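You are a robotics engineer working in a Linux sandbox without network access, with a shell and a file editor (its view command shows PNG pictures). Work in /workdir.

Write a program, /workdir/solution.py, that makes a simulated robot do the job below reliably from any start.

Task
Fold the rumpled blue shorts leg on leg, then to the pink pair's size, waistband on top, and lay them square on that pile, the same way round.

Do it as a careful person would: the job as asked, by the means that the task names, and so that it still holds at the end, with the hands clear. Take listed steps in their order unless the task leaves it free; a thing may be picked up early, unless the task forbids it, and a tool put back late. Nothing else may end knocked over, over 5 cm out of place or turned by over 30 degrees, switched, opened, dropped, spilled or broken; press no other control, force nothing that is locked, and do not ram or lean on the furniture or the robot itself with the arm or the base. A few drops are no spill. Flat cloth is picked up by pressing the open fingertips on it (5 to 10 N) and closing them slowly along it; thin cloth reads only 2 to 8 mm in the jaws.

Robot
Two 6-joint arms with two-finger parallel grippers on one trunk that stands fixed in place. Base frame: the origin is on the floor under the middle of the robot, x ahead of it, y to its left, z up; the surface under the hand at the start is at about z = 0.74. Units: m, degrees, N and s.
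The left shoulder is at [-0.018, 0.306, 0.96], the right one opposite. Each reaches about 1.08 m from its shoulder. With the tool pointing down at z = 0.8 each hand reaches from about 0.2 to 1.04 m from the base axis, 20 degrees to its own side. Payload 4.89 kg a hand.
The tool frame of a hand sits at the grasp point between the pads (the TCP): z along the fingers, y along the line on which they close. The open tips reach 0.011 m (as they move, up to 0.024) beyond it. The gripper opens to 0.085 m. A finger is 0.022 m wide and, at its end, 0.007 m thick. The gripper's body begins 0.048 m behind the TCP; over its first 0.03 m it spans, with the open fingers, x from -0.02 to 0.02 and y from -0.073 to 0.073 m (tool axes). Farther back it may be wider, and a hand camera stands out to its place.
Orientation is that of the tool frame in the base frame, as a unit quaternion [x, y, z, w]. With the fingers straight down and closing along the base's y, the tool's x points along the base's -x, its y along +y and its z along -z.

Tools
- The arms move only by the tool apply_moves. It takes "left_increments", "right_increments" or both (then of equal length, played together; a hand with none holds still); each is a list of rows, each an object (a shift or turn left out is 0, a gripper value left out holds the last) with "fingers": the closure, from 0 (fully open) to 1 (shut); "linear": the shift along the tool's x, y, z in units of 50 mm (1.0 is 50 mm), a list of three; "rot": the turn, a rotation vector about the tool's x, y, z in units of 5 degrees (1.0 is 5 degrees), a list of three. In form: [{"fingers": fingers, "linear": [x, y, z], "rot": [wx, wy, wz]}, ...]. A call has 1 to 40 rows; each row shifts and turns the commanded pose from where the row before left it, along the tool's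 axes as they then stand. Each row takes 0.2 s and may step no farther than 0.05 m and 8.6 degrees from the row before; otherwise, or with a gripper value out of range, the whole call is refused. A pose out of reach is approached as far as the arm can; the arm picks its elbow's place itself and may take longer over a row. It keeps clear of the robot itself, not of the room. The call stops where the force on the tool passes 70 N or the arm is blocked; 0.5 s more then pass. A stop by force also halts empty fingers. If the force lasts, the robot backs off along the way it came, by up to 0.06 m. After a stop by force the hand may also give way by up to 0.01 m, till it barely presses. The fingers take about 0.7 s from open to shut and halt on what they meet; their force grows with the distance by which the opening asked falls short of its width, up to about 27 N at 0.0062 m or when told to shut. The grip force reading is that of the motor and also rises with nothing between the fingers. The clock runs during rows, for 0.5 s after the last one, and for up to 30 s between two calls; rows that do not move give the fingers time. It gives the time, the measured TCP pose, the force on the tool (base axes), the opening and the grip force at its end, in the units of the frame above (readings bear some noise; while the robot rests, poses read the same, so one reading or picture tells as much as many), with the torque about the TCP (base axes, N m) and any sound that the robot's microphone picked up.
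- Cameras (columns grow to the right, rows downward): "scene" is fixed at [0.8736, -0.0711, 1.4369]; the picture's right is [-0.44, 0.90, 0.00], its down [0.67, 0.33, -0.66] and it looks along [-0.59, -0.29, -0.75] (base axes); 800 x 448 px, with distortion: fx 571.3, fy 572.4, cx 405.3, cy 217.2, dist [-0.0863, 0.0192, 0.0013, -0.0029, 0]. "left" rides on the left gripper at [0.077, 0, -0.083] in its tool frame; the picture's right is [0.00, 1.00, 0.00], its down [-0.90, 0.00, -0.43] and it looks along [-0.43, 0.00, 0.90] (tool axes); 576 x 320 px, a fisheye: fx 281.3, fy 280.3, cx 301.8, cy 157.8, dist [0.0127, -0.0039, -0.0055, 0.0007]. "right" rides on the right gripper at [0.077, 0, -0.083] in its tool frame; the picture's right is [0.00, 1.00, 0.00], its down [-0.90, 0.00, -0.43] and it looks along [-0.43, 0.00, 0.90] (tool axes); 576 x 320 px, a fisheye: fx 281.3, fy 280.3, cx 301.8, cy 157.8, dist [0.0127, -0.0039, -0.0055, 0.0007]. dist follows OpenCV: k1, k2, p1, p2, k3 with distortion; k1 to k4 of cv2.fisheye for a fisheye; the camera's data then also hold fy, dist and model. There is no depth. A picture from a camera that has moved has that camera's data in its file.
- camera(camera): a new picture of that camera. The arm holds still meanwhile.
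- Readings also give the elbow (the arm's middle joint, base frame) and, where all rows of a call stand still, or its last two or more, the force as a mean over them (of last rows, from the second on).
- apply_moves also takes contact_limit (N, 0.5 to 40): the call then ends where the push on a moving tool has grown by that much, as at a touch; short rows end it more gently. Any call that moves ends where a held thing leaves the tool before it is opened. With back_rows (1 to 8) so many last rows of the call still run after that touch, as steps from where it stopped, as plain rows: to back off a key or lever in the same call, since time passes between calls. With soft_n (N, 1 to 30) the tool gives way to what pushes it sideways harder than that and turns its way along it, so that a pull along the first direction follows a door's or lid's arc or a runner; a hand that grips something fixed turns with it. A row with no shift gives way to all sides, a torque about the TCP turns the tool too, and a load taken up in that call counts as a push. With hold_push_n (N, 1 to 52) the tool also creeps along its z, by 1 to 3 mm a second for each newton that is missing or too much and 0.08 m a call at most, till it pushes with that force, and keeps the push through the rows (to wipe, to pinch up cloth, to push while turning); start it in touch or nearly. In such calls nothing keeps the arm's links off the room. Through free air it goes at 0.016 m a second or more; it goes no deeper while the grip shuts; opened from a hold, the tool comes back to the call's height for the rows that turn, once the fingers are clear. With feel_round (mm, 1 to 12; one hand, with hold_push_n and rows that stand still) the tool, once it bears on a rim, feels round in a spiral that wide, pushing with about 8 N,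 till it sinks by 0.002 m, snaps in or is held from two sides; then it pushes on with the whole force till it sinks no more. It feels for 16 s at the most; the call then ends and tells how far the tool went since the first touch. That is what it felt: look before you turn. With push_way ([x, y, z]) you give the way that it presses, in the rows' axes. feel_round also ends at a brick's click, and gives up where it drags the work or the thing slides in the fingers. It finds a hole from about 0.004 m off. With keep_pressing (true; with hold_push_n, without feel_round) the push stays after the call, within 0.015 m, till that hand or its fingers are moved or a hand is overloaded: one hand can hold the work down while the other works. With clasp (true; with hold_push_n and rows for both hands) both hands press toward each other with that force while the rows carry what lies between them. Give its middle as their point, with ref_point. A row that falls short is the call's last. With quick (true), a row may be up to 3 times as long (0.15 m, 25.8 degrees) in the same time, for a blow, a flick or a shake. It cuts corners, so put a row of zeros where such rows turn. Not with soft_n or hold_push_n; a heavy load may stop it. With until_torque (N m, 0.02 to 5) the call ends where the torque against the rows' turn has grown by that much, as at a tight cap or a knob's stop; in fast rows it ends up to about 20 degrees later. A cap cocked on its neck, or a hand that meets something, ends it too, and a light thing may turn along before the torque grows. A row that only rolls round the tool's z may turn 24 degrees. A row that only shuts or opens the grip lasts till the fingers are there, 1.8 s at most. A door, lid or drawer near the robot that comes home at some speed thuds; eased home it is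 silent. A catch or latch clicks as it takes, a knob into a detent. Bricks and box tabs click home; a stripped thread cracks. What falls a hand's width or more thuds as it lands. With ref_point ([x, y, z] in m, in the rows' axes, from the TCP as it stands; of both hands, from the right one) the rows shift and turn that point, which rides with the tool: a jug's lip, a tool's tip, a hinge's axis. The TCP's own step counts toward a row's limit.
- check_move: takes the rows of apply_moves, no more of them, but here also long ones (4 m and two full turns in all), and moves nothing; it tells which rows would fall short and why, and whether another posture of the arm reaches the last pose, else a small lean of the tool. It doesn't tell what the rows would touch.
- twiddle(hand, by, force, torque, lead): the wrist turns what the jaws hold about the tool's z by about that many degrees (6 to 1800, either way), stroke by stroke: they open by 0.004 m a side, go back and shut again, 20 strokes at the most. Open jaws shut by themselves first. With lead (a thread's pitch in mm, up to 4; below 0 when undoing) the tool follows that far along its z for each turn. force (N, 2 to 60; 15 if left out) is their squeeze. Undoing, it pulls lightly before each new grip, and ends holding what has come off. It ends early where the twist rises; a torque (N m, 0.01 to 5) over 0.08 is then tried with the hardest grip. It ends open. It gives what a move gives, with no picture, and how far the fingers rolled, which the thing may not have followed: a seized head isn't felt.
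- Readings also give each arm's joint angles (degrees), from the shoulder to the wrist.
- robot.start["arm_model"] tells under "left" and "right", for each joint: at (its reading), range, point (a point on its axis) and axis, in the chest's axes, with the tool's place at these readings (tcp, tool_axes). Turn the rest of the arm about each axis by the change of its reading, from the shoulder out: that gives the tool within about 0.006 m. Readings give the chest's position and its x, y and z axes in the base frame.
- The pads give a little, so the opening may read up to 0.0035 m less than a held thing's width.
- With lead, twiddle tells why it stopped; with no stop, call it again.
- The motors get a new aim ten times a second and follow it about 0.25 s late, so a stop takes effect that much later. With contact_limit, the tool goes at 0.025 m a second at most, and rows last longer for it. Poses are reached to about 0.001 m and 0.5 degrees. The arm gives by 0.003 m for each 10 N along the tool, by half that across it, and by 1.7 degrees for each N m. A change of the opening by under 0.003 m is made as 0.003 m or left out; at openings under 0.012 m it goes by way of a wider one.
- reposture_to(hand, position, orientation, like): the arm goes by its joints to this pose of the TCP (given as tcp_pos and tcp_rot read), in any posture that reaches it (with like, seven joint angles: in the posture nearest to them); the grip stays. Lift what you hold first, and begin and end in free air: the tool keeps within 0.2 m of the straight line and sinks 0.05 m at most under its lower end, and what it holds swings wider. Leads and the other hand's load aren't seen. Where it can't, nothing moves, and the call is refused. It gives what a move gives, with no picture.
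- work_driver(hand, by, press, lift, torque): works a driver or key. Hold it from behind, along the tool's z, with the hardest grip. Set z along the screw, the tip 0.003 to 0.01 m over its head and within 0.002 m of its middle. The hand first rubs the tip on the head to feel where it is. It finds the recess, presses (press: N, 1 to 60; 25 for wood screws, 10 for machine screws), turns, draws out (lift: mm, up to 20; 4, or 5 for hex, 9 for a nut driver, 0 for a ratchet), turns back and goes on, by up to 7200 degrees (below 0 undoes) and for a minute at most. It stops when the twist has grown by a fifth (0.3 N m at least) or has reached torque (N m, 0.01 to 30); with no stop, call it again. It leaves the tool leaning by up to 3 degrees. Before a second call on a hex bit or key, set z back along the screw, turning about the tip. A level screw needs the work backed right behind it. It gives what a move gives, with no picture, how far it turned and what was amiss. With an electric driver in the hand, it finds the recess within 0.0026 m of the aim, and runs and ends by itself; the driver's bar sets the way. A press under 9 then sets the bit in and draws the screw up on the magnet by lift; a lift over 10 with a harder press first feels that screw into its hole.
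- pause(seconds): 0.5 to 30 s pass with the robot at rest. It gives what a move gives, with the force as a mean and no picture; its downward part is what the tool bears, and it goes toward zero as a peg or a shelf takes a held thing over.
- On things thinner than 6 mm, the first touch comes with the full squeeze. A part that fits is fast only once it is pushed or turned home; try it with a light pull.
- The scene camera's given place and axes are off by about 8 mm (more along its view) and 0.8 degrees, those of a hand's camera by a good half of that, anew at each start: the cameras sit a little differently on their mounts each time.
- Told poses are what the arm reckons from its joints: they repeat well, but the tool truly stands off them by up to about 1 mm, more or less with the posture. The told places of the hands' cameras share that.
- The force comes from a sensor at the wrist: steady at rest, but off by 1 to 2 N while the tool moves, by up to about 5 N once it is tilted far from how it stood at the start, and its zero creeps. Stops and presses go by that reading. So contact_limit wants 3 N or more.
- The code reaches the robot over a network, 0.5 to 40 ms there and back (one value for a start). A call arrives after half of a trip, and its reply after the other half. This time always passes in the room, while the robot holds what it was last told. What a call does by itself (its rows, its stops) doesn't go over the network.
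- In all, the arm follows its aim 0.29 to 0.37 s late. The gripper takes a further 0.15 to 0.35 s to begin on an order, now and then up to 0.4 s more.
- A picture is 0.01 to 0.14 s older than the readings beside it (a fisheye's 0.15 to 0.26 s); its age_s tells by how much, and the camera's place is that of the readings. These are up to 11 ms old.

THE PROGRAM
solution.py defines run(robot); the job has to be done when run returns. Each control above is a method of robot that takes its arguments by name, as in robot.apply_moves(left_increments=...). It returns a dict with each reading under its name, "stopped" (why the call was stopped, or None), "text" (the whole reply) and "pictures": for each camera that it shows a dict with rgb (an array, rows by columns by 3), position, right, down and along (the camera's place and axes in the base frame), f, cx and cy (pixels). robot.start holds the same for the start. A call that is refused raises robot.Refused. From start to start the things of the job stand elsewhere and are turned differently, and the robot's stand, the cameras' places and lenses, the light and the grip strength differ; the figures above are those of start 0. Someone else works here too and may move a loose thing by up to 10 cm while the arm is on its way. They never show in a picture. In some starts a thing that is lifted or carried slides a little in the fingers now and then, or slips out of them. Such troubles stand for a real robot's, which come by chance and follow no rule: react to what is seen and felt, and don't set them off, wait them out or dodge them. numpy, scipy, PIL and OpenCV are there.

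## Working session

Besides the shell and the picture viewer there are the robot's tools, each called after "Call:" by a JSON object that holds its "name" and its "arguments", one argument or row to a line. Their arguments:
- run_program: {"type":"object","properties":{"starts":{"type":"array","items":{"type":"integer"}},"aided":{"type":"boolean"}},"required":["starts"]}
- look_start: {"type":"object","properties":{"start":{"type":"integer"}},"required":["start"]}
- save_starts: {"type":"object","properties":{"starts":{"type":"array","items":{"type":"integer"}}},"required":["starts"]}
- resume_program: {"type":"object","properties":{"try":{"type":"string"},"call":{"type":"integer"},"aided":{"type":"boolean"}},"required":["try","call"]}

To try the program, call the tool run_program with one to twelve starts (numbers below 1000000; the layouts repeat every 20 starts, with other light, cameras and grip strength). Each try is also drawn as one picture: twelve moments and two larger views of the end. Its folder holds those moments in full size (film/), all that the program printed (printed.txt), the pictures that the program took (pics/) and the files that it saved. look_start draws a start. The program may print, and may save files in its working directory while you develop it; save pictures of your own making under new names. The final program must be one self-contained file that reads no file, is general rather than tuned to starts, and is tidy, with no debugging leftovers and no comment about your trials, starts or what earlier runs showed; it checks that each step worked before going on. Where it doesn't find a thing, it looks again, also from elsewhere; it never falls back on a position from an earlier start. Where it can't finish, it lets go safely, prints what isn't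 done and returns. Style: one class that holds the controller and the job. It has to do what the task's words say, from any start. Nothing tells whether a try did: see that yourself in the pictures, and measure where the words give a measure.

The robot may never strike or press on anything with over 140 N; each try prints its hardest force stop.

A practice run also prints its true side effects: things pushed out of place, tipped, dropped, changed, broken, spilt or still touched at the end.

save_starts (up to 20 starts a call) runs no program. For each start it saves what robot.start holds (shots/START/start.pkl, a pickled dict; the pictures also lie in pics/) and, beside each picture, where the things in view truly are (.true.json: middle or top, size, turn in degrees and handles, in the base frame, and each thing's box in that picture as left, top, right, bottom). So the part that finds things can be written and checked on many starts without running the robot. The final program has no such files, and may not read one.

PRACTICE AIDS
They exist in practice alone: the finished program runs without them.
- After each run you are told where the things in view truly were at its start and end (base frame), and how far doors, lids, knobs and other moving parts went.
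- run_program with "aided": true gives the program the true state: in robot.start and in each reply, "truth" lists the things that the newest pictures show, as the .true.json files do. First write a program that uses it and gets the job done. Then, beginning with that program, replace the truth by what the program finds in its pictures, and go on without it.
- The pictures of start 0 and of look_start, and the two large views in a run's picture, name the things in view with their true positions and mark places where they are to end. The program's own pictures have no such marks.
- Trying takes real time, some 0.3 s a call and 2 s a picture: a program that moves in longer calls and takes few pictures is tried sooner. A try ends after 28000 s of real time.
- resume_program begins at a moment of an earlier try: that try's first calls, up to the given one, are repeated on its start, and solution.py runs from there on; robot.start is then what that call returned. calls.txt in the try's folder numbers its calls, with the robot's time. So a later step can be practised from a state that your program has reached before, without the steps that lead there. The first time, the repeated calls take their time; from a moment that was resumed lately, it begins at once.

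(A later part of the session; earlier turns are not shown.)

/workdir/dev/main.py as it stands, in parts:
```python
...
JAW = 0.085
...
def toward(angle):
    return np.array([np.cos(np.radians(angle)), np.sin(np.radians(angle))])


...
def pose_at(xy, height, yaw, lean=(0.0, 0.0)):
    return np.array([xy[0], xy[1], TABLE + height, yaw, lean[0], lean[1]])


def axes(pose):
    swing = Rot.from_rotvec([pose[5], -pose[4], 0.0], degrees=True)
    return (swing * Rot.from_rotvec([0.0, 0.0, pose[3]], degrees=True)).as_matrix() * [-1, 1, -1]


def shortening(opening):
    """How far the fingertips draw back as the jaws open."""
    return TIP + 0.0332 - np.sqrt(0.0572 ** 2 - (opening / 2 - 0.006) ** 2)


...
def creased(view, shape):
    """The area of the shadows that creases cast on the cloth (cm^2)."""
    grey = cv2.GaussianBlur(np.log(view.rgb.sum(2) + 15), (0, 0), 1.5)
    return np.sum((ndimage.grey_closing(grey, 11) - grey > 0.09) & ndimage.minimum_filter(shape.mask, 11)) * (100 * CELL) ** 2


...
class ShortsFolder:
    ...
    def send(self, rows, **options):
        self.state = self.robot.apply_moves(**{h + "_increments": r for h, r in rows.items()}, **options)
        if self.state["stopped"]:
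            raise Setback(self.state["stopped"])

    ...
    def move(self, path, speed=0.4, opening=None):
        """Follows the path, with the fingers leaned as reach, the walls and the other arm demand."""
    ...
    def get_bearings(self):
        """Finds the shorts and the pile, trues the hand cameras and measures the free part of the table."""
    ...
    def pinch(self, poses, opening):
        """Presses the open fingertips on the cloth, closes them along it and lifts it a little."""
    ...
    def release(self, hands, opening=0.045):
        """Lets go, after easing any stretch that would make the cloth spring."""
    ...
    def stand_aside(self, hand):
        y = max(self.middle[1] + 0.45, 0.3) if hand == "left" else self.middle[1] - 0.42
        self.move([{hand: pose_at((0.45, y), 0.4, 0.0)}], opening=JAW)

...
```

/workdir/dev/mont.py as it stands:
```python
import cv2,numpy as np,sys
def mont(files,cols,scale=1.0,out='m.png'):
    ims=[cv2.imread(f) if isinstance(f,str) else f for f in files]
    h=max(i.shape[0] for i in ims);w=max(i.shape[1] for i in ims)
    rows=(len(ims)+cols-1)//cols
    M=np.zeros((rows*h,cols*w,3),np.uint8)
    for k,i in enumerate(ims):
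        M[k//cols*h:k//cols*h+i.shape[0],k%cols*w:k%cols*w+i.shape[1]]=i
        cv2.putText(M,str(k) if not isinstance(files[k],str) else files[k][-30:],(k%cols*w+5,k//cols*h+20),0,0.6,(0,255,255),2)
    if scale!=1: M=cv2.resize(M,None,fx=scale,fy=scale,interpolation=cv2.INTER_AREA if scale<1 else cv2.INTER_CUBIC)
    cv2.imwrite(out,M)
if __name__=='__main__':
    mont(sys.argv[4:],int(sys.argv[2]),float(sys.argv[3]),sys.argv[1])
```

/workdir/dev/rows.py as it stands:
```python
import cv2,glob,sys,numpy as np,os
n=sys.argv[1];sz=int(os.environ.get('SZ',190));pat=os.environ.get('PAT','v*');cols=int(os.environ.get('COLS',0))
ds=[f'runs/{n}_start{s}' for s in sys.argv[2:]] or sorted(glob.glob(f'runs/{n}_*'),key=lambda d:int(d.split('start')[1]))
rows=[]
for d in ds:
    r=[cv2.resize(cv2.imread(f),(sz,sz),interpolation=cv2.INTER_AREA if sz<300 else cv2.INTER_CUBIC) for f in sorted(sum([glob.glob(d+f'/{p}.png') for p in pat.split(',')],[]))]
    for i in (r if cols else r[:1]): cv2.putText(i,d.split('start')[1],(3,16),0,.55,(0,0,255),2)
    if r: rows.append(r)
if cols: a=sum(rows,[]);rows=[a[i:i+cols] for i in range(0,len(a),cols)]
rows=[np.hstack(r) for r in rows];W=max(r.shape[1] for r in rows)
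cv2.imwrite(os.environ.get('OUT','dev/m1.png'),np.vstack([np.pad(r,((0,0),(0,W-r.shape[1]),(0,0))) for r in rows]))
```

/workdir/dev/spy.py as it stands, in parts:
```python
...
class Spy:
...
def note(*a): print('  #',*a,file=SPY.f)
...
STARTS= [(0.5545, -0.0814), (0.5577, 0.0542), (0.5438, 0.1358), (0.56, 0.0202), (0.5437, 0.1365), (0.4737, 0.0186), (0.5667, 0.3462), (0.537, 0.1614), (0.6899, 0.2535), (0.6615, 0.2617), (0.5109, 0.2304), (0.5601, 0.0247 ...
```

Call:
{"name": "run_program", "arguments": {
  "starts": [20,21,22,23,25,26,27,29,32,33,36,38],
  "aided": true
}}

```text
start 20: the program crashed; ended at 0 s after 0 calls; force stops 0; side effects: none; picture: runs/026_start20/film.png
truly, at the start (base frame, m): blue shorts middle [0.58, -0.301, 0.762], its own corners (two of the hem, then the upper outer ends) [[0.577, -0.32, 0.741], [0.613, -0.212, 0.741], [0.501, -0.314, 0.778], [0.668, -0.246, 0.741]], the middle of its top edge [0.614, -0.246, 0.741], 28% lying open; white miniature middle [0.569, 0.107, 0.768], turned -84.0 degrees; teal miniature middle [0.505, 0.107, 0.768], turned -86.0 degrees; orange miniature middle [0.633, 0.107, 0.768], turned -95.0 degrees; red miniature middle [0.569, 0.171, 0.768], turned -89.0 degrees; purple miniature middle [0.505, 0.171, 0.768], turned -91.0 degrees; blue miniature middle [0.633, 0.171, 0.768], turned -87.0 degrees; ribboned lid middle [0.402, 0.17, 0.769], turned 0.0 degrees; pink miniature middle [0.569, 0.235, 0.768], turned -94.0 degrees; folded pink shorts middle [0.522, -0.766, 0.764], turned -89.0 degrees; yellow miniature middle [0.505, 0.235, 0.768], turned -96.0 degrees; green miniature middle [0.633, 0.235, 0.768], turned -92.0 degrees; folded grey shorts middle [0.504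, -0.781, 0.748], turned -91.0 degrees
truly, at the end (base frame, m): blue shorts middle [0.58, -0.301, 0.762], its own corners (two of the hem, then the upper outer ends) [[0.577, -0.32, 0.741], [0.613, -0.212, 0.741], [0.501, -0.314, 0.778], [0.668, -0.246, 0.741]], the middle of its top edge [0.614, -0.246, 0.741], 28% lying open; white miniature middle [0.569, 0.107, 0.768], turned -84.0 degrees; teal miniature middle [0.505, 0.107, 0.768], turned -86.0 degrees; orange miniature middle [0.633, 0.107, 0.768], turned -95.0 degrees; red miniature middle [0.569, 0.171, 0.768], turned -89.0 degrees; purple miniature middle [0.505, 0.171, 0.768], turned -91.0 degrees; blue miniature middle [0.633, 0.171, 0.768], turned -87.0 degrees; ribboned lid middle [0.402, 0.17, 0.769], turned 0.0 degrees; pink miniature middle [0.569, 0.235, 0.768], turned -94.0 degrees; folded pink shorts middle [0.522, -0.766, 0.764], turned -89.0 degrees; yellow miniature middle [0.505, 0.235, 0.768], turned -96.0 degrees; green miniature middle [0.633, 0.235, 0.768], turned -92.0 degrees; folded grey shorts middle [0.504, -0.781, 0.748], turned -91.0 degrees
Traceback (most recent call last):
  File "solution.py", line 733, in run
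    robot=Spy(robot);j=ShortsFolder(robot);L=layout(robot);L=[0,1,2,3,5,6,7,9,12,13,16,18].index(L)
                                                             ~~~~~~~~~~~~~~~~~~~~~~~~~~~~~~~~~~~^^^
ValueError: 19 is not in list

start 21: the program ran to its end; ended at 313 s after 156 calls; force stops 0; side effects: none; picture: runs/026_start21/film.png
truly, at the start (base frame, m): blue shorts middle [0.495, -0.09, 0.762], its own corners (two of the hem, then the upper outer ends) [[0.492, -0.109, 0.741], [0.53, -0.002, 0.741], [0.416, -0.102, 0.778], [0.584, -0.036, 0.741]], the middle of its top edge [0.53, -0.036, 0.741], 28% lying open; orange miniature middle [0.533, 0.307, 0.768], turned -95.0 degrees; white miniature middle [0.469, 0.307, 0.768], turned -84.0 degrees; teal miniature middle [0.405, 0.307, 0.768], turned -86.0 degrees; blue miniature middle [0.533, 0.371, 0.768], turned -87.0 degrees; red miniature middle [0.469, 0.371, 0.768], turned -89.0 degrees; purple miniature middle [0.405, 0.371, 0.768], turned -91.0 degrees; folded pink shorts middle [0.422, -0.566, 0.764], turned -89.0 degrees; green miniature middle [0.533, 0.435, 0.768], turned -92.0 degrees; pink miniature middle [0.469, 0.435, 0.768], turned -94.0 degrees; folded grey shorts middle [0.404, -0.581, 0.748], turned -91.0 degrees; ribboned lid middle [0.302, 0.37, 0.769], turned 0.0 degrees; yellow miniature middle [0.405, 0.435, 0.768], turned -96.0 degrees
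truly, at the end (base frame, m): blue shorts middle [0.454, -0.069, 0.749], its own corners (two of the hem, then the upper outer ends) [[0.348, -0.382, 0.774], [0.739, 0.051, 0.744], [0.316, 0.187, 0.763], [0.594, -0.046, 0.755]], the middle of its top edge [0.455, 0.078, 0.749], 55% lying open; white miniature middle [0.469, 0.307, 0.768], turned -84.0 degrees; orange miniature middle [0.533, 0.307, 0.768], turned -95.0 degrees; teal miniature middle [0.405, 0.307, 0.768], turned -86.0 degrees

start 22: the program crashed; ended at 0 s after 0 calls; force stops 0; side effects: none; picture: runs/026_start22/film.png
truly, at the start (base frame, m): blue shorts middle [0.498, -0.071, 0.762], its own corners (two of the hem, then the upper outer ends) [[0.49, -0.09, 0.741], [0.55, 0.008, 0.741], [0.418, -0.067, 0.778], [0.595, -0.037, 0.741]], the middle of its top edge [0.542, -0.026, 0.741], 28% lying open; folded pink shorts middle [0.472, -0.566, 0.764], turned -89.0 degrees; folded grey shorts middle [0.454, -0.581, 0.748], turned -91.0 degrees; orange miniature middle [0.583, 0.307, 0.768], turned -95.0 degrees; white miniature middle [0.519, 0.307, 0.768], turned -84.0 degrees; teal miniature middle [0.455, 0.307, 0.768], turned -86.0 degrees; blue miniature middle [0.583, 0.371, 0.768], turned -87.0 degrees; red miniature middle [0.519, 0.371, 0.768], turned -89.0 degrees; purple miniature middle [0.455, 0.371, 0.768], turned -91.0 degrees
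truly, at the end (base frame, m): blue shorts middle [0.498, -0.071, 0.762], its own corners (two of the hem, then the upper outer ends) [[0.49, -0.09, 0.741], [0.55, 0.008, 0.741], [0.418, -0.067, 0.778], [0.595, -0.037, 0.741]], the middle of its top edge [0.542, -0.026, 0.741], 28% lying open; folded pink shorts middle [0.472, -0.566, 0.764], turned -89.0 degrees; folded grey shorts middle [0.454, -0.581, 0.748], turned -91.0 degrees; orange miniature middle [0.583, 0.307, 0.768], turned -95.0 degrees; white miniature middle [0.519, 0.307, 0.768], turned -84.0 degrees; teal miniature middle [0.455, 0.307, 0.768], turned -86.0 degrees; blue miniature middle [0.583, 0.371, 0.768], turned -87.0 degrees; red miniature middle [0.519, 0.371, 0.768], turned -89.0 degrees; purple miniature middle [0.455, 0.371, 0.768], turned -91.0 degrees
Traceback (most recent call last):
  File "solution.py", line 733, in run
    robot=Spy(robot);j=ShortsFolder(robot);L=layout(robot);L=[0,1,2,3,5,6,7,9,12,13,16,18].index(L)
                                                             ~~~~~~~~~~~~~~~~~~~~~~~~~~~~~~~~~~~^^^
ValueError: 17 is not in list

start 23: the program ran to its end; ended at 309 s after 144 calls; force stops 0; side effects: none; picture: runs/026_start23/film.png
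truly, at the start (base frame, m): blue shorts middle [0.509, -0.177, 0.762], its own corners (two of the hem, then the upper outer ends) [[0.503, -0.196, 0.741], [0.553, -0.094, 0.741], [0.429, -0.18, 0.778], [0.603, -0.134, 0.741]], the middle of its top edge [0.549, -0.127, 0.741], 28% lying open; folded pink shorts middle [0.522, -0.666, 0.764], turned -89.0 degrees; folded grey shorts middle [0.504, -0.681, 0.748], turned -91.0 degrees; teal miniature middle [0.505, 0.207, 0.768], turned -86.0 degrees; white miniature middle [0.569, 0.207, 0.768], turned -84.0 degrees; orange miniature middle [0.633, 0.207, 0.768], turned -95.0 degrees; ribboned lid middle [0.402, 0.27, 0.769], turned 0.0 degrees; purple miniature middle [0.505, 0.271, 0.768], turned -91.0 degrees; red miniature middle [0.569, 0.271, 0.768], turned -89.0 degrees
truly, at the end (base frame, m): blue shorts middle [0.545, -0.162, 0.748], its own corners (two of the hem, then the upper outer ends) [[0.804, -0.381, 0.741], [0.754, 0.107, 0.751], [0.34, -0.003, 0.764], [0.354, -0.294, 0.746]], the middle of its top edge [0.36, -0.198, 0.761], 80% lying open; white miniature middle [0.569, 0.207, 0.768], turned -84.0 degrees; orange miniature middle [0.633, 0.207, 0.768], turned -95.0 degrees; teal miniature middle [0.505, 0.207, 0.768], turned -86.0 degrees

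start 25: the program crashed; ended at 0 s after 0 calls; force stops 0; side effects: none; picture: runs/026_start25/film.png
truly, at the start (base frame, m): blue shorts middle [0.63, -0.298, 0.762], its own corners (two of the hem, then the upper outer ends) [[0.623, -0.317, 0.741], [0.678, -0.217, 0.741], [0.55, -0.298, 0.778], [0.726, -0.259, 0.741]], the middle of its top edge [0.672, -0.25, 0.741], 28% lying open; folded pink shorts middle [0.572, -0.716, 0.764], turned -89.0 degrees; folded grey shorts middle [0.554, -0.731, 0.748], turned -91.0 degrees; teal miniature middle [0.555, 0.157, 0.768], turned -86.0 degrees; white miniature middle [0.619, 0.157, 0.768], turned -84.0 degrees; orange miniature middle [0.683, 0.157, 0.768], turned -95.0 degrees; purple miniature middle [0.555, 0.221, 0.768], turned -91.0 degrees; red miniature middle [0.619, 0.221, 0.768], turned -89.0 degrees; ribboned lid middle [0.452, 0.22, 0.769], turned 0.0 degrees; blue miniature middle [0.683, 0.221, 0.768], turned -87.0 degrees; yellow miniature middle [0.555, 0.285, 0.768], turned -96.0 degrees; pink miniature middle [0.619, 0.285, 0.768], turned -94.0 degrees; green miniature middle [0.683, 0.285, 0.768], turned -92.0 degrees
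truly, at the end (base frame, m): blue shorts middle [0.63, -0.298, 0.762], its own corners (two of the hem, then the upper outer ends) [[0.623, -0.317, 0.741], [0.678, -0.217, 0.741], [0.55, -0.298, 0.778], [0.726, -0.259, 0.741]], the middle of its top edge [0.672, -0.25, 0.741], 28% lying open; folded pink shorts middle [0.572, -0.716, 0.764], turned -89.0 degrees; folded grey shorts middle [0.554, -0.731, 0.748], turned -91.0 degrees; teal miniature middle [0.555, 0.157, 0.768], turned -86.0 degrees; white miniature middle [0.619, 0.157, 0.768], turned -84.0 degrees; orange miniature middle [0.683, 0.157, 0.768], turned -95.0 degrees; purple miniature middle [0.555, 0.221, 0.768], turned -91.0 degrees; red miniature middle [0.619, 0.221, 0.768], turned -89.0 degrees; ribboned lid middle [0.452, 0.22, 0.769], turned 0.0 degrees; blue miniature middle [0.683, 0.221, 0.768], turned -87.0 degrees; yellow miniature middle [0.555, 0.285, 0.768], turned -96.0 degrees; pink miniature middle [0.619, 0.285, 0.768], turned -94.0 degrees; green miniature middle [0.683, 0.285, 0.768], turned -92.0 degrees
Traceback (most recent call last):
  File "solution.py", line 733, in run
    robot=Spy(robot);j=ShortsFolder(robot);L=layout(robot);L=[0,1,2,3,5,6,7,9,12,13,16,18].index(L)
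                                                             ~~~~~~~~~~~~~~~~~~~~~~~~~~~~~~~~~~~^^^
ValueError: 11 is not in list

start 26: the program ran to its end; ended at 304 s after 154 calls; force stops 0; side effects: none; picture: runs/026_start26/film.png
truly, at the start (base frame, m): blue shorts middle [0.515, 0.039, 0.762], its own corners (two of the hem, then the upper outer ends) [[0.511, 0.02, 0.741], [0.554, 0.125, 0.741], [0.436, 0.031, 0.778], [0.606, 0.088, 0.741]], the middle of its top edge [0.552, 0.091, 0.741], 28% lying open; orange miniature middle [0.533, 0.507, 0.768], turned -95.0 degrees; white miniature middle [0.469, 0.507, 0.768], turned -84.0 degrees; teal miniature middle [0.405, 0.507, 0.768], turned -86.0 degrees; blue miniature middle [0.533, 0.571, 0.768], turned -87.0 degrees; red miniature middle [0.469, 0.571, 0.768], turned -89.0 degrees; purple miniature middle [0.405, 0.571, 0.768], turned -91.0 degrees; green miniature middle [0.533, 0.635, 0.768], turned -92.0 degrees; pink miniature middle [0.469, 0.635, 0.768], turned -94.0 degrees; ribboned lid middle [0.302, 0.57, 0.769], turned 0.0 degrees; yellow miniature middle [0.405, 0.635, 0.768], turned -96.0 degrees; folded pink shorts middle [0.422, -0.366, 0.764], turned -89.0 degrees; folded grey shorts middle [0.404, -0.381, 0.748], turned -91.0 degrees
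truly, at the end (base frame, m): blue shorts middle [0.401, 0.128, 0.755], its own corners (two of the hem, then the upper outer ends) [[0.375, -0.088, 0.749], [0.687, 0.264, 0.753], [0.334, 0.342, 0.752], [0.414, 0.052, 0.752]], the middle of its top edge [0.46, 0.217, 0.749], 42% lying open; white miniature middle [0.469, 0.507, 0.768], turned -84.0 degrees; orange miniature middle [0.533, 0.507, 0.768], turned -95.0 degrees; teal miniature middle [0.405, 0.507, 0.768], turned -86.0 degrees

start 27: the program ran to its end; ended at 333 s after 173 calls; force stops 0; side effects: none; picture: runs/026_start27/film.png
truly, at the start (base frame, m): blue shorts middle [0.664, 0.021, 0.762], its own corners (two of the hem, then the upper outer ends) [[0.653, 0.005, 0.741], [0.731, 0.088, 0.741], [0.587, 0.042, 0.778], [0.767, 0.034, 0.741]], the middle of its top edge [0.717, 0.056, 0.741], 28% lying open; folded pink shorts middle [0.622, -0.466, 0.764], turned -89.0 degrees; folded grey shorts middle [0.604, -0.481, 0.748], turned -91.0 degrees; teal miniature middle [0.605, 0.407, 0.768], turned -86.0 degrees; white miniature middle [0.669, 0.407, 0.768], turned -84.0 degrees; orange miniature middle [0.733, 0.407, 0.768], turned -95.0 degrees; purple miniature middle [0.605, 0.471, 0.768], turned -91.0 degrees; ribboned lid middle [0.502, 0.47, 0.769], turned 0.0 degrees; red miniature middle [0.669, 0.471, 0.768], turned -89.0 degrees; blue miniature middle [0.733, 0.471, 0.768], turned -87.0 degrees; yellow miniature middle [0.605, 0.535, 0.768], turned -96.0 degrees; pink miniature middle [0.669, 0.535, 0.768], turned -94.0 degrees; green miniature middle [0.733, 0.535, 0.768], turned -92.0 degrees
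truly, at the end (base frame, m): blue shorts middle [0.674, 0.101, 0.747], its own corners (two of the hem, then the upper outer ends) [[0.442, -0.158, 0.741], [0.998, -0.006, 0.76], [0.812, 0.191, 0.757], [0.452, 0.193, 0.754]], the middle of its top edge [0.621, 0.2, 0.751], 74% lying open; white miniature middle [0.669, 0.407, 0.768], turned -84.0 degrees; orange miniature middle [0.733, 0.407, 0.768], turned -95.0 degrees; teal miniature middle [0.605, 0.407, 0.768], turned -86.0 degrees

start 29: the program crashed; ended at 0 s after 0 calls; force stops 0; side effects: none; picture: runs/026_start29/film.png
truly, at the start (base frame, m): blue shorts middle [0.622, 0.051, 0.762], its own corners (two of the hem, then the upper outer ends) [[0.622, 0.031, 0.741], [0.645, 0.142, 0.741], [0.546, 0.028, 0.778], [0.703, 0.115, 0.741]], the middle of its top edge [0.649, 0.108, 0.741], 28% lying open; orange miniature middle [0.683, 0.457, 0.768], turned -95.0 degrees; white miniature middle [0.619, 0.457, 0.768], turned -84.0 degrees; blue miniature middle [0.683, 0.521, 0.768], turned -87.0 degrees; red miniature middle [0.619, 0.521, 0.768], turned -89.0 degrees; teal miniature middle [0.555, 0.457, 0.768], turned -86.0 degrees; purple miniature middle [0.555, 0.521, 0.768], turned -91.0 degrees; green miniature middle [0.683, 0.585, 0.768], turned -92.0 degrees; pink miniature middle [0.619, 0.585, 0.768], turned -94.0 degrees; yellow miniature middle [0.555, 0.585, 0.768], turned -96.0 degrees; ribboned lid middle [0.452, 0.52, 0.769], turned 0.0 degrees; folded pink shorts middle [0.572, -0.416, 0.764], turned -89.0 degrees; folded grey shorts middle [0.554, -0.431, 0.748], turned -91.0 degrees
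truly, at the end (base frame, m): blue shorts middle [0.622, 0.051, 0.762], its own corners (two of the hem, then the upper outer ends) [[0.622, 0.031, 0.741], [0.645, 0.142, 0.741], [0.546, 0.028, 0.778], [0.703, 0.115, 0.741]], the middle of its top edge [0.649, 0.108, 0.741], 28% lying open; orange miniature middle [0.683, 0.457, 0.768], turned -95.0 degrees; white miniature middle [0.619, 0.457, 0.768], turned -84.0 degrees; blue miniature middle [0.683, 0.521, 0.768], turned -87.0 degrees; red miniature middle [0.619, 0.521, 0.768], turned -89.0 degrees; teal miniature middle [0.555, 0.457, 0.768], turned -86.0 degrees; purple miniature middle [0.555, 0.521, 0.768], turned -91.0 degrees; green miniature middle [0.683, 0.585, 0.768], turned -92.0 degrees; pink miniature middle [0.619, 0.585, 0.768], turned -94.0 degrees; yellow miniature middle [0.555, 0.585, 0.768], turned -96.0 degrees; ribboned lid middle [0.452, 0.52, 0.769], turned 0.0 degrees; folded pink shorts middle [0.572, -0.416, 0.764], turned -89.0 degrees; folded grey shorts middle [0.554, -0.431, 0.748], turned -91.0 degrees
Traceback (most recent call last):
  File "solution.py", line 733, in run
    robot=Spy(robot);j=ShortsFolder(robot);L=layout(robot);L=[0,1,2,3,5,6,7,9,12,13,16,18].index(L)
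                                                             ~~~~~~~~~~~~~~~~~~~~~~~~~~~~~~~~~~~^^^
ValueError: 15 is not in list

start 32: the program crashed; ended at 0 s after 0 calls; force stops 0; side effects: none; picture: runs/026_start32/film.png
truly, at the start (base frame, m): blue shorts middle [0.546, 0.003, 0.762], its own corners (two of the hem, then the upper outer ends) [[0.544, -0.017, 0.741], [0.574, 0.093, 0.741], [0.469, -0.016, 0.778], [0.63, 0.063, 0.741]], the middle of its top edge [0.576, 0.059, 0.741], 28% lying open; folded pink shorts middle [0.522, -0.466, 0.764], turned -89.0 degrees; folded grey shorts middle [0.504, -0.481, 0.748], turned -91.0 degrees; white miniature middle [0.569, 0.407, 0.768], turned -84.0 degrees; teal miniature middle [0.505, 0.407, 0.768], turned -86.0 degrees; orange miniature middle [0.633, 0.407, 0.768], turned -95.0 degrees
truly, at the end (base frame, m): blue shorts middle [0.546, 0.003, 0.762], its own corners (two of the hem, then the upper outer ends) [[0.544, -0.017, 0.741], [0.574, 0.093, 0.741], [0.469, -0.016, 0.778], [0.63, 0.063, 0.741]], the middle of its top edge [0.576, 0.059, 0.741], 28% lying open; folded pink shorts middle [0.522, -0.466, 0.764], turned -89.0 degrees; folded grey shorts middle [0.504, -0.481, 0.748], turned -91.0 degrees; white miniature middle [0.569, 0.407, 0.768], turned -84.0 degrees; teal miniature middle [0.505, 0.407, 0.768], turned -86.0 degrees; orange miniature middle [0.633, 0.407, 0.768], turned -95.0 degrees
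Traceback (most recent call last):
  File "solution.py", line 733, in run
    robot=Spy(robot);j=ShortsFolder(robot);L=layout(robot);L=[0,1,2,3,5,6,7,9,12,13,16,18].index(L)
                                                             ~~~~~~~~~~~~~~~~~~~~~~~~~~~~~~~~~~~^^^
ValueError: 4 is not in list

start 33: the program ran to its end; ended at 324 s after 160 calls; force stops 1, the hardest at 70 N; side effects: none; picture: runs/026_start33/film.png
truly, at the start (base frame, m): blue shorts middle [0.526, 0.079, 0.762], its own corners (two of the hem, then the upper outer ends) [[0.52, 0.06, 0.741], [0.573, 0.16, 0.741], [0.446, 0.079, 0.778], [0.622, 0.118, 0.741]], the middle of its top edge [0.568, 0.127, 0.741], 28% lying open; orange miniature middle [0.583, 0.457, 0.768], turned -95.0 degrees; white miniature middle [0.519, 0.457, 0.768], turned -84.0 degrees; folded pink shorts middle [0.472, -0.416, 0.764], turned -89.0 degrees; teal miniature middle [0.455, 0.457, 0.768], turned -86.0 degrees; folded grey shorts middle [0.454, -0.431, 0.748], turned -91.0 degrees; blue miniature middle [0.583, 0.521, 0.768], turned -87.0 degrees; red miniature middle [0.519, 0.521, 0.768], turned -89.0 degrees; purple miniature middle [0.455, 0.521, 0.768], turned -91.0 degrees; ribboned lid middle [0.352, 0.52, 0.769], turned 0.0 degrees; green miniature middle [0.583, 0.585, 0.768], turned -92.0 degrees; pink miniature middle [0.519, 0.585, 0.768], turned -94.0 degrees; yellow miniature middle [0.455, 0.585, 0.768], turned -96.0 degrees
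truly, at the end (base frame, m): blue shorts middle [0.513, 0.095, 0.747], its own corners (two of the hem, then the upper outer ends) [[0.744, -0.153, 0.742], [0.724, 0.367, 0.743], [0.348, 0.271, 0.757], [0.358, -0.082, 0.757]], the middle of its top edge [0.351, 0.078, 0.754], 84% lying open; white miniature middle [0.519, 0.457, 0.768], turned -84.0 degrees; orange miniature middle [0.583, 0.457, 0.768], turned -95.0 degrees; teal miniature middle [0.455, 0.457, 0.768], turned -86.0 degrees

start 36: the program crashed; ended at 0 s after 0 calls; force stops 0; side effects: none; picture: runs/026_start36/film.png
truly, at the start (base frame, m): blue shorts middle [0.469, -0.177, 0.762], its own corners (two of the hem, then the upper outer ends) [[0.468, -0.197, 0.741], [0.495, -0.086, 0.741], [0.392, -0.197, 0.778], [0.552, -0.115, 0.741]], the middle of its top edge [0.498, -0.12, 0.741], 28% lying open; folded pink shorts middle [0.422, -0.666, 0.764], turned -89.0 degrees; folded grey shorts middle [0.404, -0.68, 0.748], turned -91.0 degrees; orange miniature middle [0.533, 0.207, 0.768], turned -95.0 degrees; white miniature middle [0.469, 0.207, 0.768], turned -84.0 degrees; teal miniature middle [0.405, 0.207, 0.768], turned -86.0 degrees; blue miniature middle [0.533, 0.271, 0.768], turned -87.0 degrees; red miniature middle [0.469, 0.271, 0.768], turned -89.0 degrees; purple miniature middle [0.405, 0.271, 0.768], turned -91.0 degrees
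truly, at the end (base frame, m): blue shorts middle [0.469, -0.177, 0.762], its own corners (two of the hem, then the upper outer ends) [[0.468, -0.197, 0.741], [0.495, -0.086, 0.741], [0.392, -0.197, 0.778], [0.552, -0.115, 0.741]], the middle of its top edge [0.498, -0.12, 0.741], 28% lying open; folded pink shorts middle [0.422, -0.666, 0.764], turned -89.0 degrees; folded grey shorts middle [0.404, -0.68, 0.748], turned -91.0 degrees; orange miniature middle [0.533, 0.207, 0.768], turned -95.0 degrees; white miniature middle [0.469, 0.207, 0.768], turned -84.0 degrees; teal miniature middle [0.405, 0.207, 0.768], turned -86.0 degrees; blue miniature middle [0.533, 0.271, 0.768], turned -87.0 degrees; red miniature middle [0.469, 0.271, 0.768], turned -89.0 degrees; purple miniature middle [0.405, 0.271, 0.768], turned -91.0 degrees
Traceback (most recent call last):
  File "solution.py", line 733, in run
    robot=Spy(robot);j=ShortsFolder(robot);L=layout(robot);L=[0,1,2,3,5,6,7,9,12,13,16,18].index(L)
                                                             ~~~~~~~~~~~~~~~~~~~~~~~~~~~~~~~~~~~^^^
ValueError: 19 is not in list

start 38: the program ran to its end; ended at 307 s after 150 calls; force stops 0; side effects: none; picture: runs/026_start38/film.png
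truly, at the start (base frame, m): blue shorts middle [0.738, 0.023, 0.762], its own corners (two of the hem, then the upper outer ends) [[0.735, 0.004, 0.741], [0.773, 0.111, 0.741], [0.659, 0.011, 0.778], [0.827, 0.077, 0.741]], the middle of its top edge [0.773, 0.077, 0.741], 28% lying open; folded pink shorts middle [0.722, -0.466, 0.764], turned -89.0 degrees; folded grey shorts middle [0.704, -0.48, 0.748], turned -91.0 degrees; teal miniature middle [0.705, 0.407, 0.768], turned -86.0 degrees; ribboned lid middle [0.602, 0.47, 0.769], turned 0.0 degrees
truly, at the end (base frame, m): blue shorts middle [0.664, -0.057, 0.752], its own corners (two of the hem, then the upper outer ends) [[0.784, -0.227, 0.747], [0.537, 0.272, 0.745], [0.823, -0.006, 0.766], [0.61, -0.284, 0.757]], the middle of its top edge [0.73, -0.178, 0.751], 46% lying open; white miniature middle [0.769, 0.407, 0.768], turned -84.0 degrees; orange miniature middle [0.833, 0.407, 0.768], turned -95.0 degrees; teal miniature middle [0.705, 0.407, 0.768], turned -86.0 degrees
```

```bash
cd /workdir; for s in 21 23 26 27 33 38; do d=runs/026_start$s; echo "== $s"; grep -E '# (RES|SETB|Trace)|!!' $d/log.txt | cut -c1-330; done; SZ=170 python3 dev/rows.py 026
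```

```text
== 21
[84 t=158 r=848] right=2 | r [0.701, -0.295, 0.783] F[-0.9, 0.0, -1.2] w0.0 g20 !!stopped in row 2 (right hand): the held thing left the tool; the commanded pose is now the measured one
  # SETBACK stopped in row 2 (right hand): the held thing left the tool; the commanded pose is now the measured one [[20.5, 49.1, 0.0, 73.9, 122.9, 90.2, 62.8], [-0.9, 37.3, 0.0, 96.9, 134.2, 89.9, 46.7]]
  # RES V3G2 area 0.188 tuck 6 5 crease 50 bulge 99
== 23
  # RES V4G2 area 0.186 tuck 13 2 crease 98 bulge 0
  # RES V5G0 area 0.145 tuck 22 46 crease 60 bulge 8
  # RES V0G1 area 0.177 tuck 1 31 crease 88 bulge 4
  # RES V1G2 area 0.173 tuck 1 38 crease 73 bulge 99
  # RES V2G0 area 0.190 tuck 2 4 crease 111 bulge 99
== 26
  # RES V5G2 area 0.141 tuck 7 2 crease 35 bulge 99
== 27
  # SETBACK a hand has no cloth in it [[22.1, 73.5, 0.0, 26.9, 108.3, 91.5, 11.8], [7.8, 34.2, 0.0, 102.4, 136.3, 90.1, 107.8]]
[53 t=94 r=466] left=15 right=15 | l [0.473, 0.146, 0.786] F[0.2, -0.5, -0.2] w2.0 g5 | r [0.879, -0.04, 0.783] F[-0.4, -0.1, 0.0] w0.0 g21 !!stopped in row 15 (right hand): the held thing left the tool; the commanded pose is now the measured one
  # SETBACK stopped in row 15 (right hand): the held thing left the tool; the commanded pose is now the measured one [[17.9, 22.1, 0.0, 124.1, 146.0, 90.1, 39.9], [16.3, 72.6, 0.0, 26.5, 99.1, 89.8, -68.4]]
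  # RES V1G2 area 0.199 tuck 4 1 crease 31 bulge 26
  # RES V2G0 area 0.177 tuck 8 2 crease 23 bulge 17
== 33
[68 t=101 r=522] left=15 right=15 | l [0.283, 0.314, 0.767] F[-1.5, -0.9, 0.0] w5.9 g10 | r [0.549, -0.229, 0.768] F[0.0, -0.1, 1.8] w4.0 g4 !!stopped in row 5 (left hand): the force on the tool passed its limit at 70 N (the readings are from after the stop); the commanded pose is now the measured one
  # SETBACK stopped in row 5 (left hand): the force on the tool passed its limit at 70 N (the readings are from after the stop); the commanded pose is now the measured one [[14.9, 9.0, 0.0, 153.5, 152.3, 111.6, -64.2], [6.7, 27.2, 0.0, 119.7, 146.8, 90.4, 51.5]]
  # RES V2G2 area 0.206 tuck 5 6 crease 61 bulge 5
  # RES V3G0 area 0.208 tuck 1 6 crease 38 bulge 5
  # RES V4G1 area 0.210 tuck 5 8 crease 47 bulge 0
  # RES V5G2 area 0.156 tuck 8 8 crease 79 bulge 0
  # RES V0G0 area 0.202 tuck 3 4 crease 83 bulge 2
== 38
```

View /workdir/dev/m1.png

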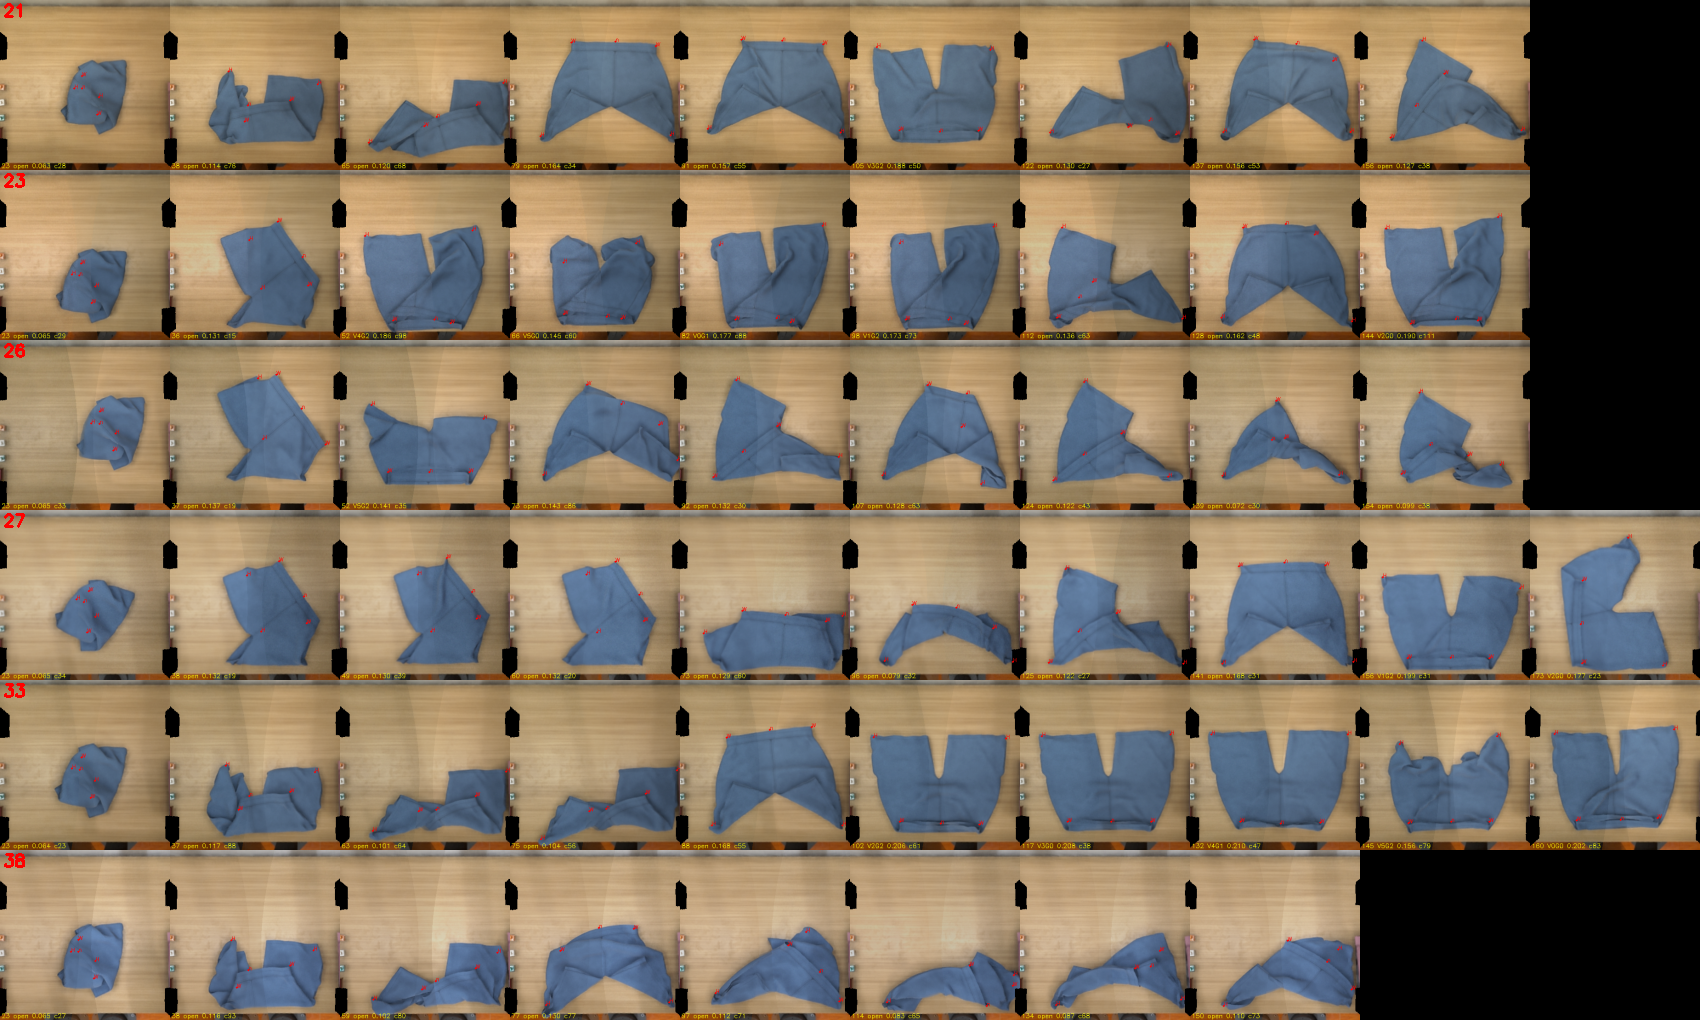

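```bash
cd /workdir
cat > dev/holds.py <<'E'
import glob,sys,re,numpy as np
for d in sorted(glob.glob(f'runs/{sys.argv[1]}_*'),key=lambda d:int(d.split('start')[1])):
    out=[];cur=None
    for l in open(d+'/log.txt'):
        if 'seconds=' in l: cur=[];out.append(cur)
        m=re.findall(r'\| [lr] \[([^\]]*)\] F\[([^\]]*)\] w([\d.]+) g(\d+)',l)
        if len(m)==2 and cur is not None and all(float(k[2])<20 for k in m):
            p=[np.array(eval(k[0])) for k in m];F=[np.array(eval(k[1])) for k in m];u=(p[0]-p[1])/np.linalg.norm(p[0]-p[1])
            cur.append((float(m[0][2]),float(m[1][2]),np.linalg.norm(p[0]-p[1]),(F[1]-F[0])@u/2,p[0][2]))
    r=[]
    for h in out:
        if h: t=[k for k in h if k[4]>1.0] or h;r.append(f"| w{h[0][0]},{h[0][1]}>{h[-1][0]},{h[-1][1]} s{t[-1][2]:.3f} T{t[-1][3]:.0f}/{h[-1][3]:.0f}")
    if r: print(d[14:],*r)
E
python3 dev/holds.py 026; python3 dev/mont.py dev/m1.png 4 1 runs/026_start23/v036* runs/026_start23/v052* runs/026_start23/v128* runs/026_start21/v137* runs/026_start26/v073* runs/026_start26/v107* runs/026_start38/v077* runs/026_start27/v038*
```

```text
21 | w5.1,6.5>4.9,5.1 s0.378 T4/0 | w4.1,4.9>3.2,4.3 s0.566 T2/-0 | w3.2,3.5>3.2,3.5 s0.614 T2/0 | w4.3,3.2>4.3,0.0 s0.327 T0/0 | w4.9,8.1>4.9,3.2 s0.326 T4/3 | w2.7,5.9>2.4,4.9 s0.591 T2/0 | w2.7,3.2>2.7,3.2 s0.626 T3/-0 | w5.9,4.3>5.1,3.2 s0.591 T2/-0
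23 | w3.3,6.4>2.9,5.5 s0.312 T2/0 | w3.3,6.4>3.3,2.4 s0.288 T3/2 | w2.4,2.9>2.9,2.9 s0.264 T5/1 | w7.3,6.8>3.5,3.3 s0.284 T3/1 | w8.4,7.9>7.7,5.3 s0.282 T5/2 | w5.5,2.4>5.3,2.4 s0.564 T2/0 | w2.4,2.9>2.4,2.9 s0.637 T2/1 | w5.5,3.5>3.5,3.5 s0.272 T4/2
26 | w3.3,5.6>3.3,5.3 s0.317 T3/0 | w5.6,3.3>3.3,3.3 s0.342 T5/2 | w3.6,3.6>2.3,3.3 s0.619 T2/0 | w5.6,9.6>5.3,9.6 s0.562 T3/1 | w3.6,5.0>2.6,5.0 s0.598 T3/0 | w6.9,7.3>6.3,5.9 s0.541 T2/1 | w2.6,5.6>2.6,5.3 s0.576 T2/0 | w4.0,6.3>4.0,5.3 s0.450 T2/1
27 | w4.0,6.0>2.4,4.8 s0.319 T2/-0 | w4.4,0.0>4.4,0.0 s0.275 T-0/-0 | w2.0,0.0>2.0,0.0 s0.447 T0/0 | w4.8,4.4>4.4,4.4 s0.475 T3/0 | w2.8,2.0>2.4,2.0 s0.659 T2/-0 | w6.4,4.0>4.8,3.2 s0.612 T3/0 | w2.8,3.6>2.8,3.6 s0.638 T2/-0 | w6.4,3.2>3.2,2.8 s0.340 T4/1 | w4.0,4.0>4.0,3.2 s0.359 T3/1
33 | w7.3,5.9>6.8,5.3 s0.382 T6/1 | w5.3,3.5>4.8,3.5 s0.562 T2/0 | w5.9,4.0>4.8,2.4 s0.606 T0/0 | w6.4,2.4>6.4,2.4 s0.640 T2/0 | w2.9,6.8>2.9,4.0 s0.335 T7/3 | w4.4,5.3>4.4,4.0 s0.323 T3/1 | w3.5,6.4>3.5,4.4 s0.328 T3/1 | w5.9,6.4>5.9,5.9 s0.327 T8/2 | w3.5,9.2>3.5,9.2 s0.310 T4/1
38 | w5.5,6.1>4.4,4.4 s0.384 T3/0 | w4.7,4.7>4.7,4.4 s0.550 T2/0 | w4.4,5.1>4.0,3.2 s0.608 T2/-0 | w7.6,4.4>7.2,3.6 s0.584 T2/-0 | w6.8,4.0>5.5,3.6 s0.563 T3/0 | w4.4,3.2>4.0,2.9 s0.624 T3/-0 | w4.7,4.0>4.7,4.0 s0.577 T3/-0
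```

View /workdir/dev/m1.png

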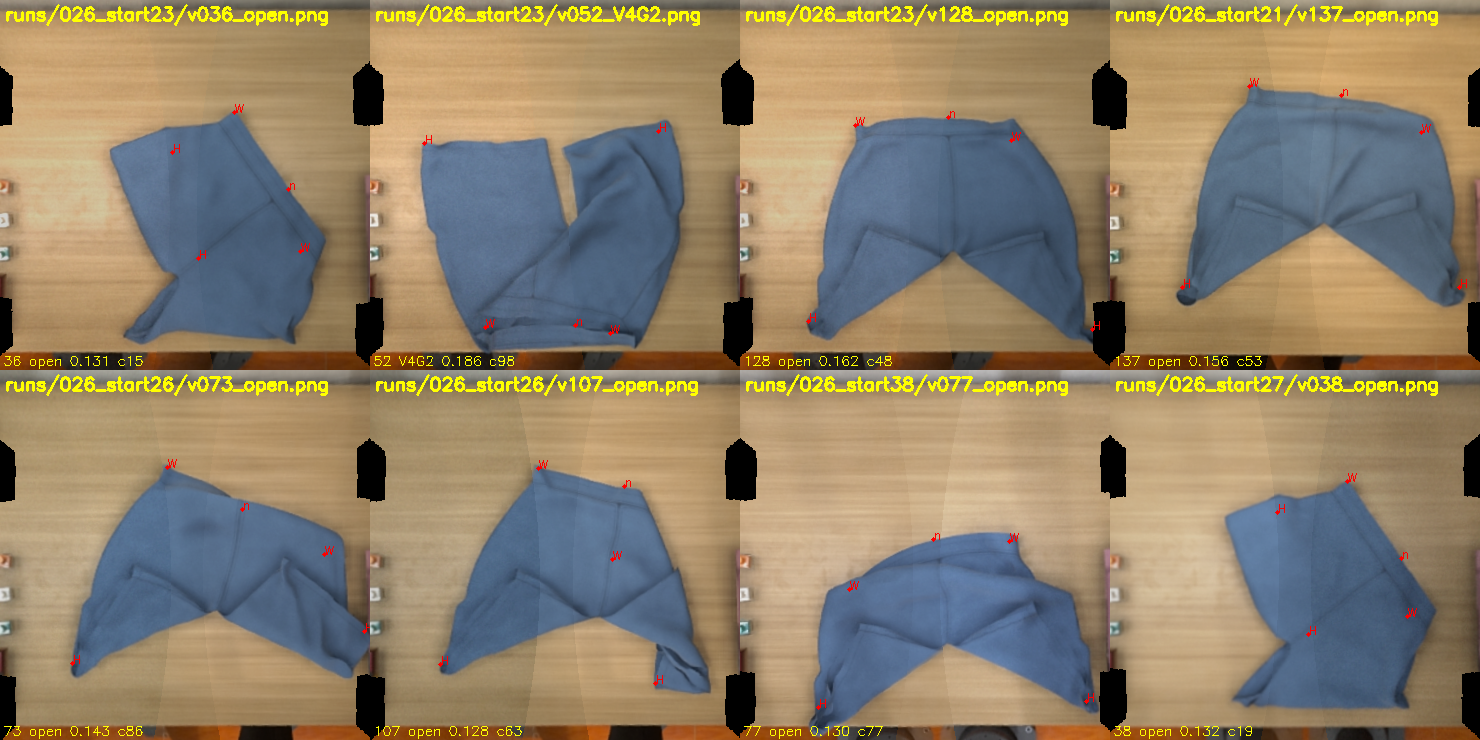

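```bash
cd /workdir && cat > dev/t_force.py <<'E'
def run(robot):
    robot=Spy(robot);j=ShortsFolder(robot);j.get_bearings()
    j.stand_aside('right')
    for xy,yaw,pitch in (((.283,.314),79,-24),((.30,.36),0,-16),((.45,.33),79,-24),((.45,.33),0,0),((.40,.06),0,-24),((.62,-.03),0,24)):
        p=pose_at(xy,.003+.011*abs(np.sin(np.radians(pitch))),yaw,pitch*toward(yaw))
        note(xy,yaw,pitch)
        try: j.pinch({'left':p},.04)
        except Setback as e: note(e)
        j.release(['left'])
        j.move([{'left':p+[*(shortening(.04)*axes(p)[:,2]),0,0,0]}],.1,.04)
        j.send({'left':[{}]*4},hold_push_n=7)
        for w in (.03,.022,.014,0.):
            try: j.send({'left':[{'fingers':1-w/JAW,'linear':[0,0,-.001]}]})
            except Setback as e: note(e)
        j.release(['left'])
E
cat dev/main.py dev/spy.py dev/t_force.py > solution.py
```

```text
(no output)
```

Call:
{"name": "run_program", "arguments": {
  "starts": [33],
  "aided": true
}}

```text
start 33: the program crashed; ended at 55 s after 45 calls; force stops 3, the hardest at 70 N; side effects: none; picture: runs/027_start33/film.png
truly, at the start (base frame, m): blue shorts middle [0.526, 0.079, 0.762], its own corners (two of the hem, then the upper outer ends) [[0.52, 0.06, 0.741], [0.573, 0.16, 0.741], [0.446, 0.079, 0.778], [0.622, 0.118, 0.741]], the middle of its top edge [0.568, 0.127, 0.741], 28% lying open; orange miniature middle [0.583, 0.457, 0.768], turned -95.0 degrees; white miniature middle [0.519, 0.457, 0.768], turned -84.0 degrees; folded pink shorts middle [0.472, -0.416, 0.764], turned -89.0 degrees; teal miniature middle [0.455, 0.457, 0.768], turned -86.0 degrees; folded grey shorts middle [0.454, -0.431, 0.748], turned -91.0 degrees; blue miniature middle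 [0.583, 0.521, 0.768], turned -87.0 degrees; red miniature middle [0.519, 0.521, 0.768], turned -89.0 degrees; purple miniature middle [0.455, 0.521, 0.768], turned -91.0 degrees; ribboned lid middle [0.352, 0.52, 0.769], turned 0.0 degrees; green miniature middle [0.583, 0.585, 0.768], turned -92.0 degrees; pink miniature middle [0.519, 0.585, 0.768], turned -94.0 degrees; yellow miniature middle [0.455, 0.585, 0.768], turned -96.0 degrees
truly, at the end (base frame, m): blue shorts middle [0.526, 0.079, 0.762], its own corners (two of the hem, then the upper outer ends) [[0.52, 0.06, 0.741], [0.573, 0.16, 0.741], [0.446, 0.079, 0.778], [0.622, 0.118, 0.741]], the middle of its top edge [0.568, 0.127, 0.741], 28% lying open; ribboned lid middle [0.352, 0.52, 0.769], turned 0.0 degrees; teal miniature middle [0.455, 0.457, 0.768], turned -86.0 degrees; purple miniature middle [0.455, 0.521, 0.768], turned -91.0 degrees; white miniature middle [0.519, 0.457, 0.768], turned -84.0 degrees; red miniature middle [0.519, 0.521, 0.768], turned -89.0 degrees; yellow miniature middle [0.455, 0.585, 0.768], turned -96.0 degrees; orange miniature middle [0.583, 0.457, 0.768], turned -95.0 degrees; pink miniature middle [0.519, 0.585, 0.768], turned -94.0 degrees; blue miniature middle [0.583, 0.521, 0.768], turned -87.0 degrees; green miniature middle [0.583, 0.585, 0.768], turned -92.0 degrees; folded pink shorts middle [0.472, -0.416, 0.764], turned -89.0 degrees; folded grey shorts middle [0.454, -0.431, 0.748], turned -91.0 degrees
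Traceback (most recent call last):
  File "solution.py", line 743, in run
    j.release(['left'])
    ~~~~~~~~~^^^^^^^^^^
  File "solution.py", line 496, in release
    self.send({h: [{"fingers": 1 - opening / JAW}] for h in hands})
    ~~~~~~~~~^^^^^^^^^^^^^^^^^^^^^^^^^^^^^^^^^^^^^^^^^^^^^^^^^^^^^^
  File "solution.py", line 343, in send
    raise Setback(self.state["stopped"])
<run_path>.Setback: stopped in row 1 (left hand): the force on the tool passed its limit at 70 N (the readings are from after the stop); the commanded pose is now the measured one
```

```bash
cd /workdir && grep -vE '^    T|camera|seconds' runs/027_start33/log.txt | sed -n '7,200p' | grep -vE 'left=[235] |quick|w4[45]' | cut -c1-130
```

```text
  # (0.283, 0.314) 79 -24
  # a hand fell short of its goal
[25 t=26 r=30] left=8 | l [0.291, 0.322, 0.769] F[2.6, -0.4, 10.1] w41.1 g1
[26 t=27 r=32] left=4 hold_push_n=7 | l [0.292, 0.322, 0.769] F[1.6, -0.5, 8.9] w41.1 g0
[27 t=29 r=33] left=1 | l [0.293, 0.323, 0.769] F[4.7, -0.5, 8.3] w30.8 g2
[28 t=30 r=34] left=1 | l [0.292, 0.324, 0.769] F[3.4, 0.7, 7.5] w22.0 g1
[29 t=31 r=35] left=1 | l [0.292, 0.324, 0.768] F[3.2, -0.1, 4.4] w14.1 g1
[30 t=33 r=36] left=1 | l [0.29, 0.323, 0.767] F[0.7, 1.0, -0.3] w0.0 g29
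  # (0.3, 0.36) 0 -16
[35 t=40 r=41] left=4 hold_push_n=7 | l [0.305, 0.36, 0.765] F[-0.7, -1.6, 10.1] w40.5 g2
[36 t=43 r=42] left=15 | l [0.305, 0.359, 0.766] F[1.3, 0.1, 1.0] w11.7 g0 !!stopped in row 4 (left hand): the force on the tool p
  # stopped in row 4 (left hand): the force on the tool passed its limit at 70 N (the readings are from after the stop); the comma
[40 t=48 r=45] left=4 hold_push_n=7 | l [0.305, 0.36, 0.765] F[0.6, 0.1, 9.5] w40.0 g1
[41 t=50 r=46] left=1 | l [0.306, 0.36, 0.765] F[-0.9, 1.7, 12.6] w30.4 g1
[42 t=51 r=47] left=1 | l [0.305, 0.359, 0.766] F[-0.7, -2.4, 13.1] w20.9 g2
[43 t=53 r=48] left=1 | l [0.305, 0.36, 0.766] F[0.4, 0.9, 0.5] w11.2 g1
[44 t=54 r=49] left=1 | l [0.305, 0.359, 0.766] F[-3.0, -0.2, -1.1] w0.0 g27 !!stopped in row 1 (left hand): the force on the tool
  # stopped in row 1 (left hand): the force on the tool passed its limit at 70 N (the readings are from after the stop); the comma
[45 t=55 r=50] left=1 | l [0.306, 0.36, 0.766] F[1.7, 1.0, 2.1] w0.0 g28 !!stopped in row 1 (left hand): the force on the tool pas
```

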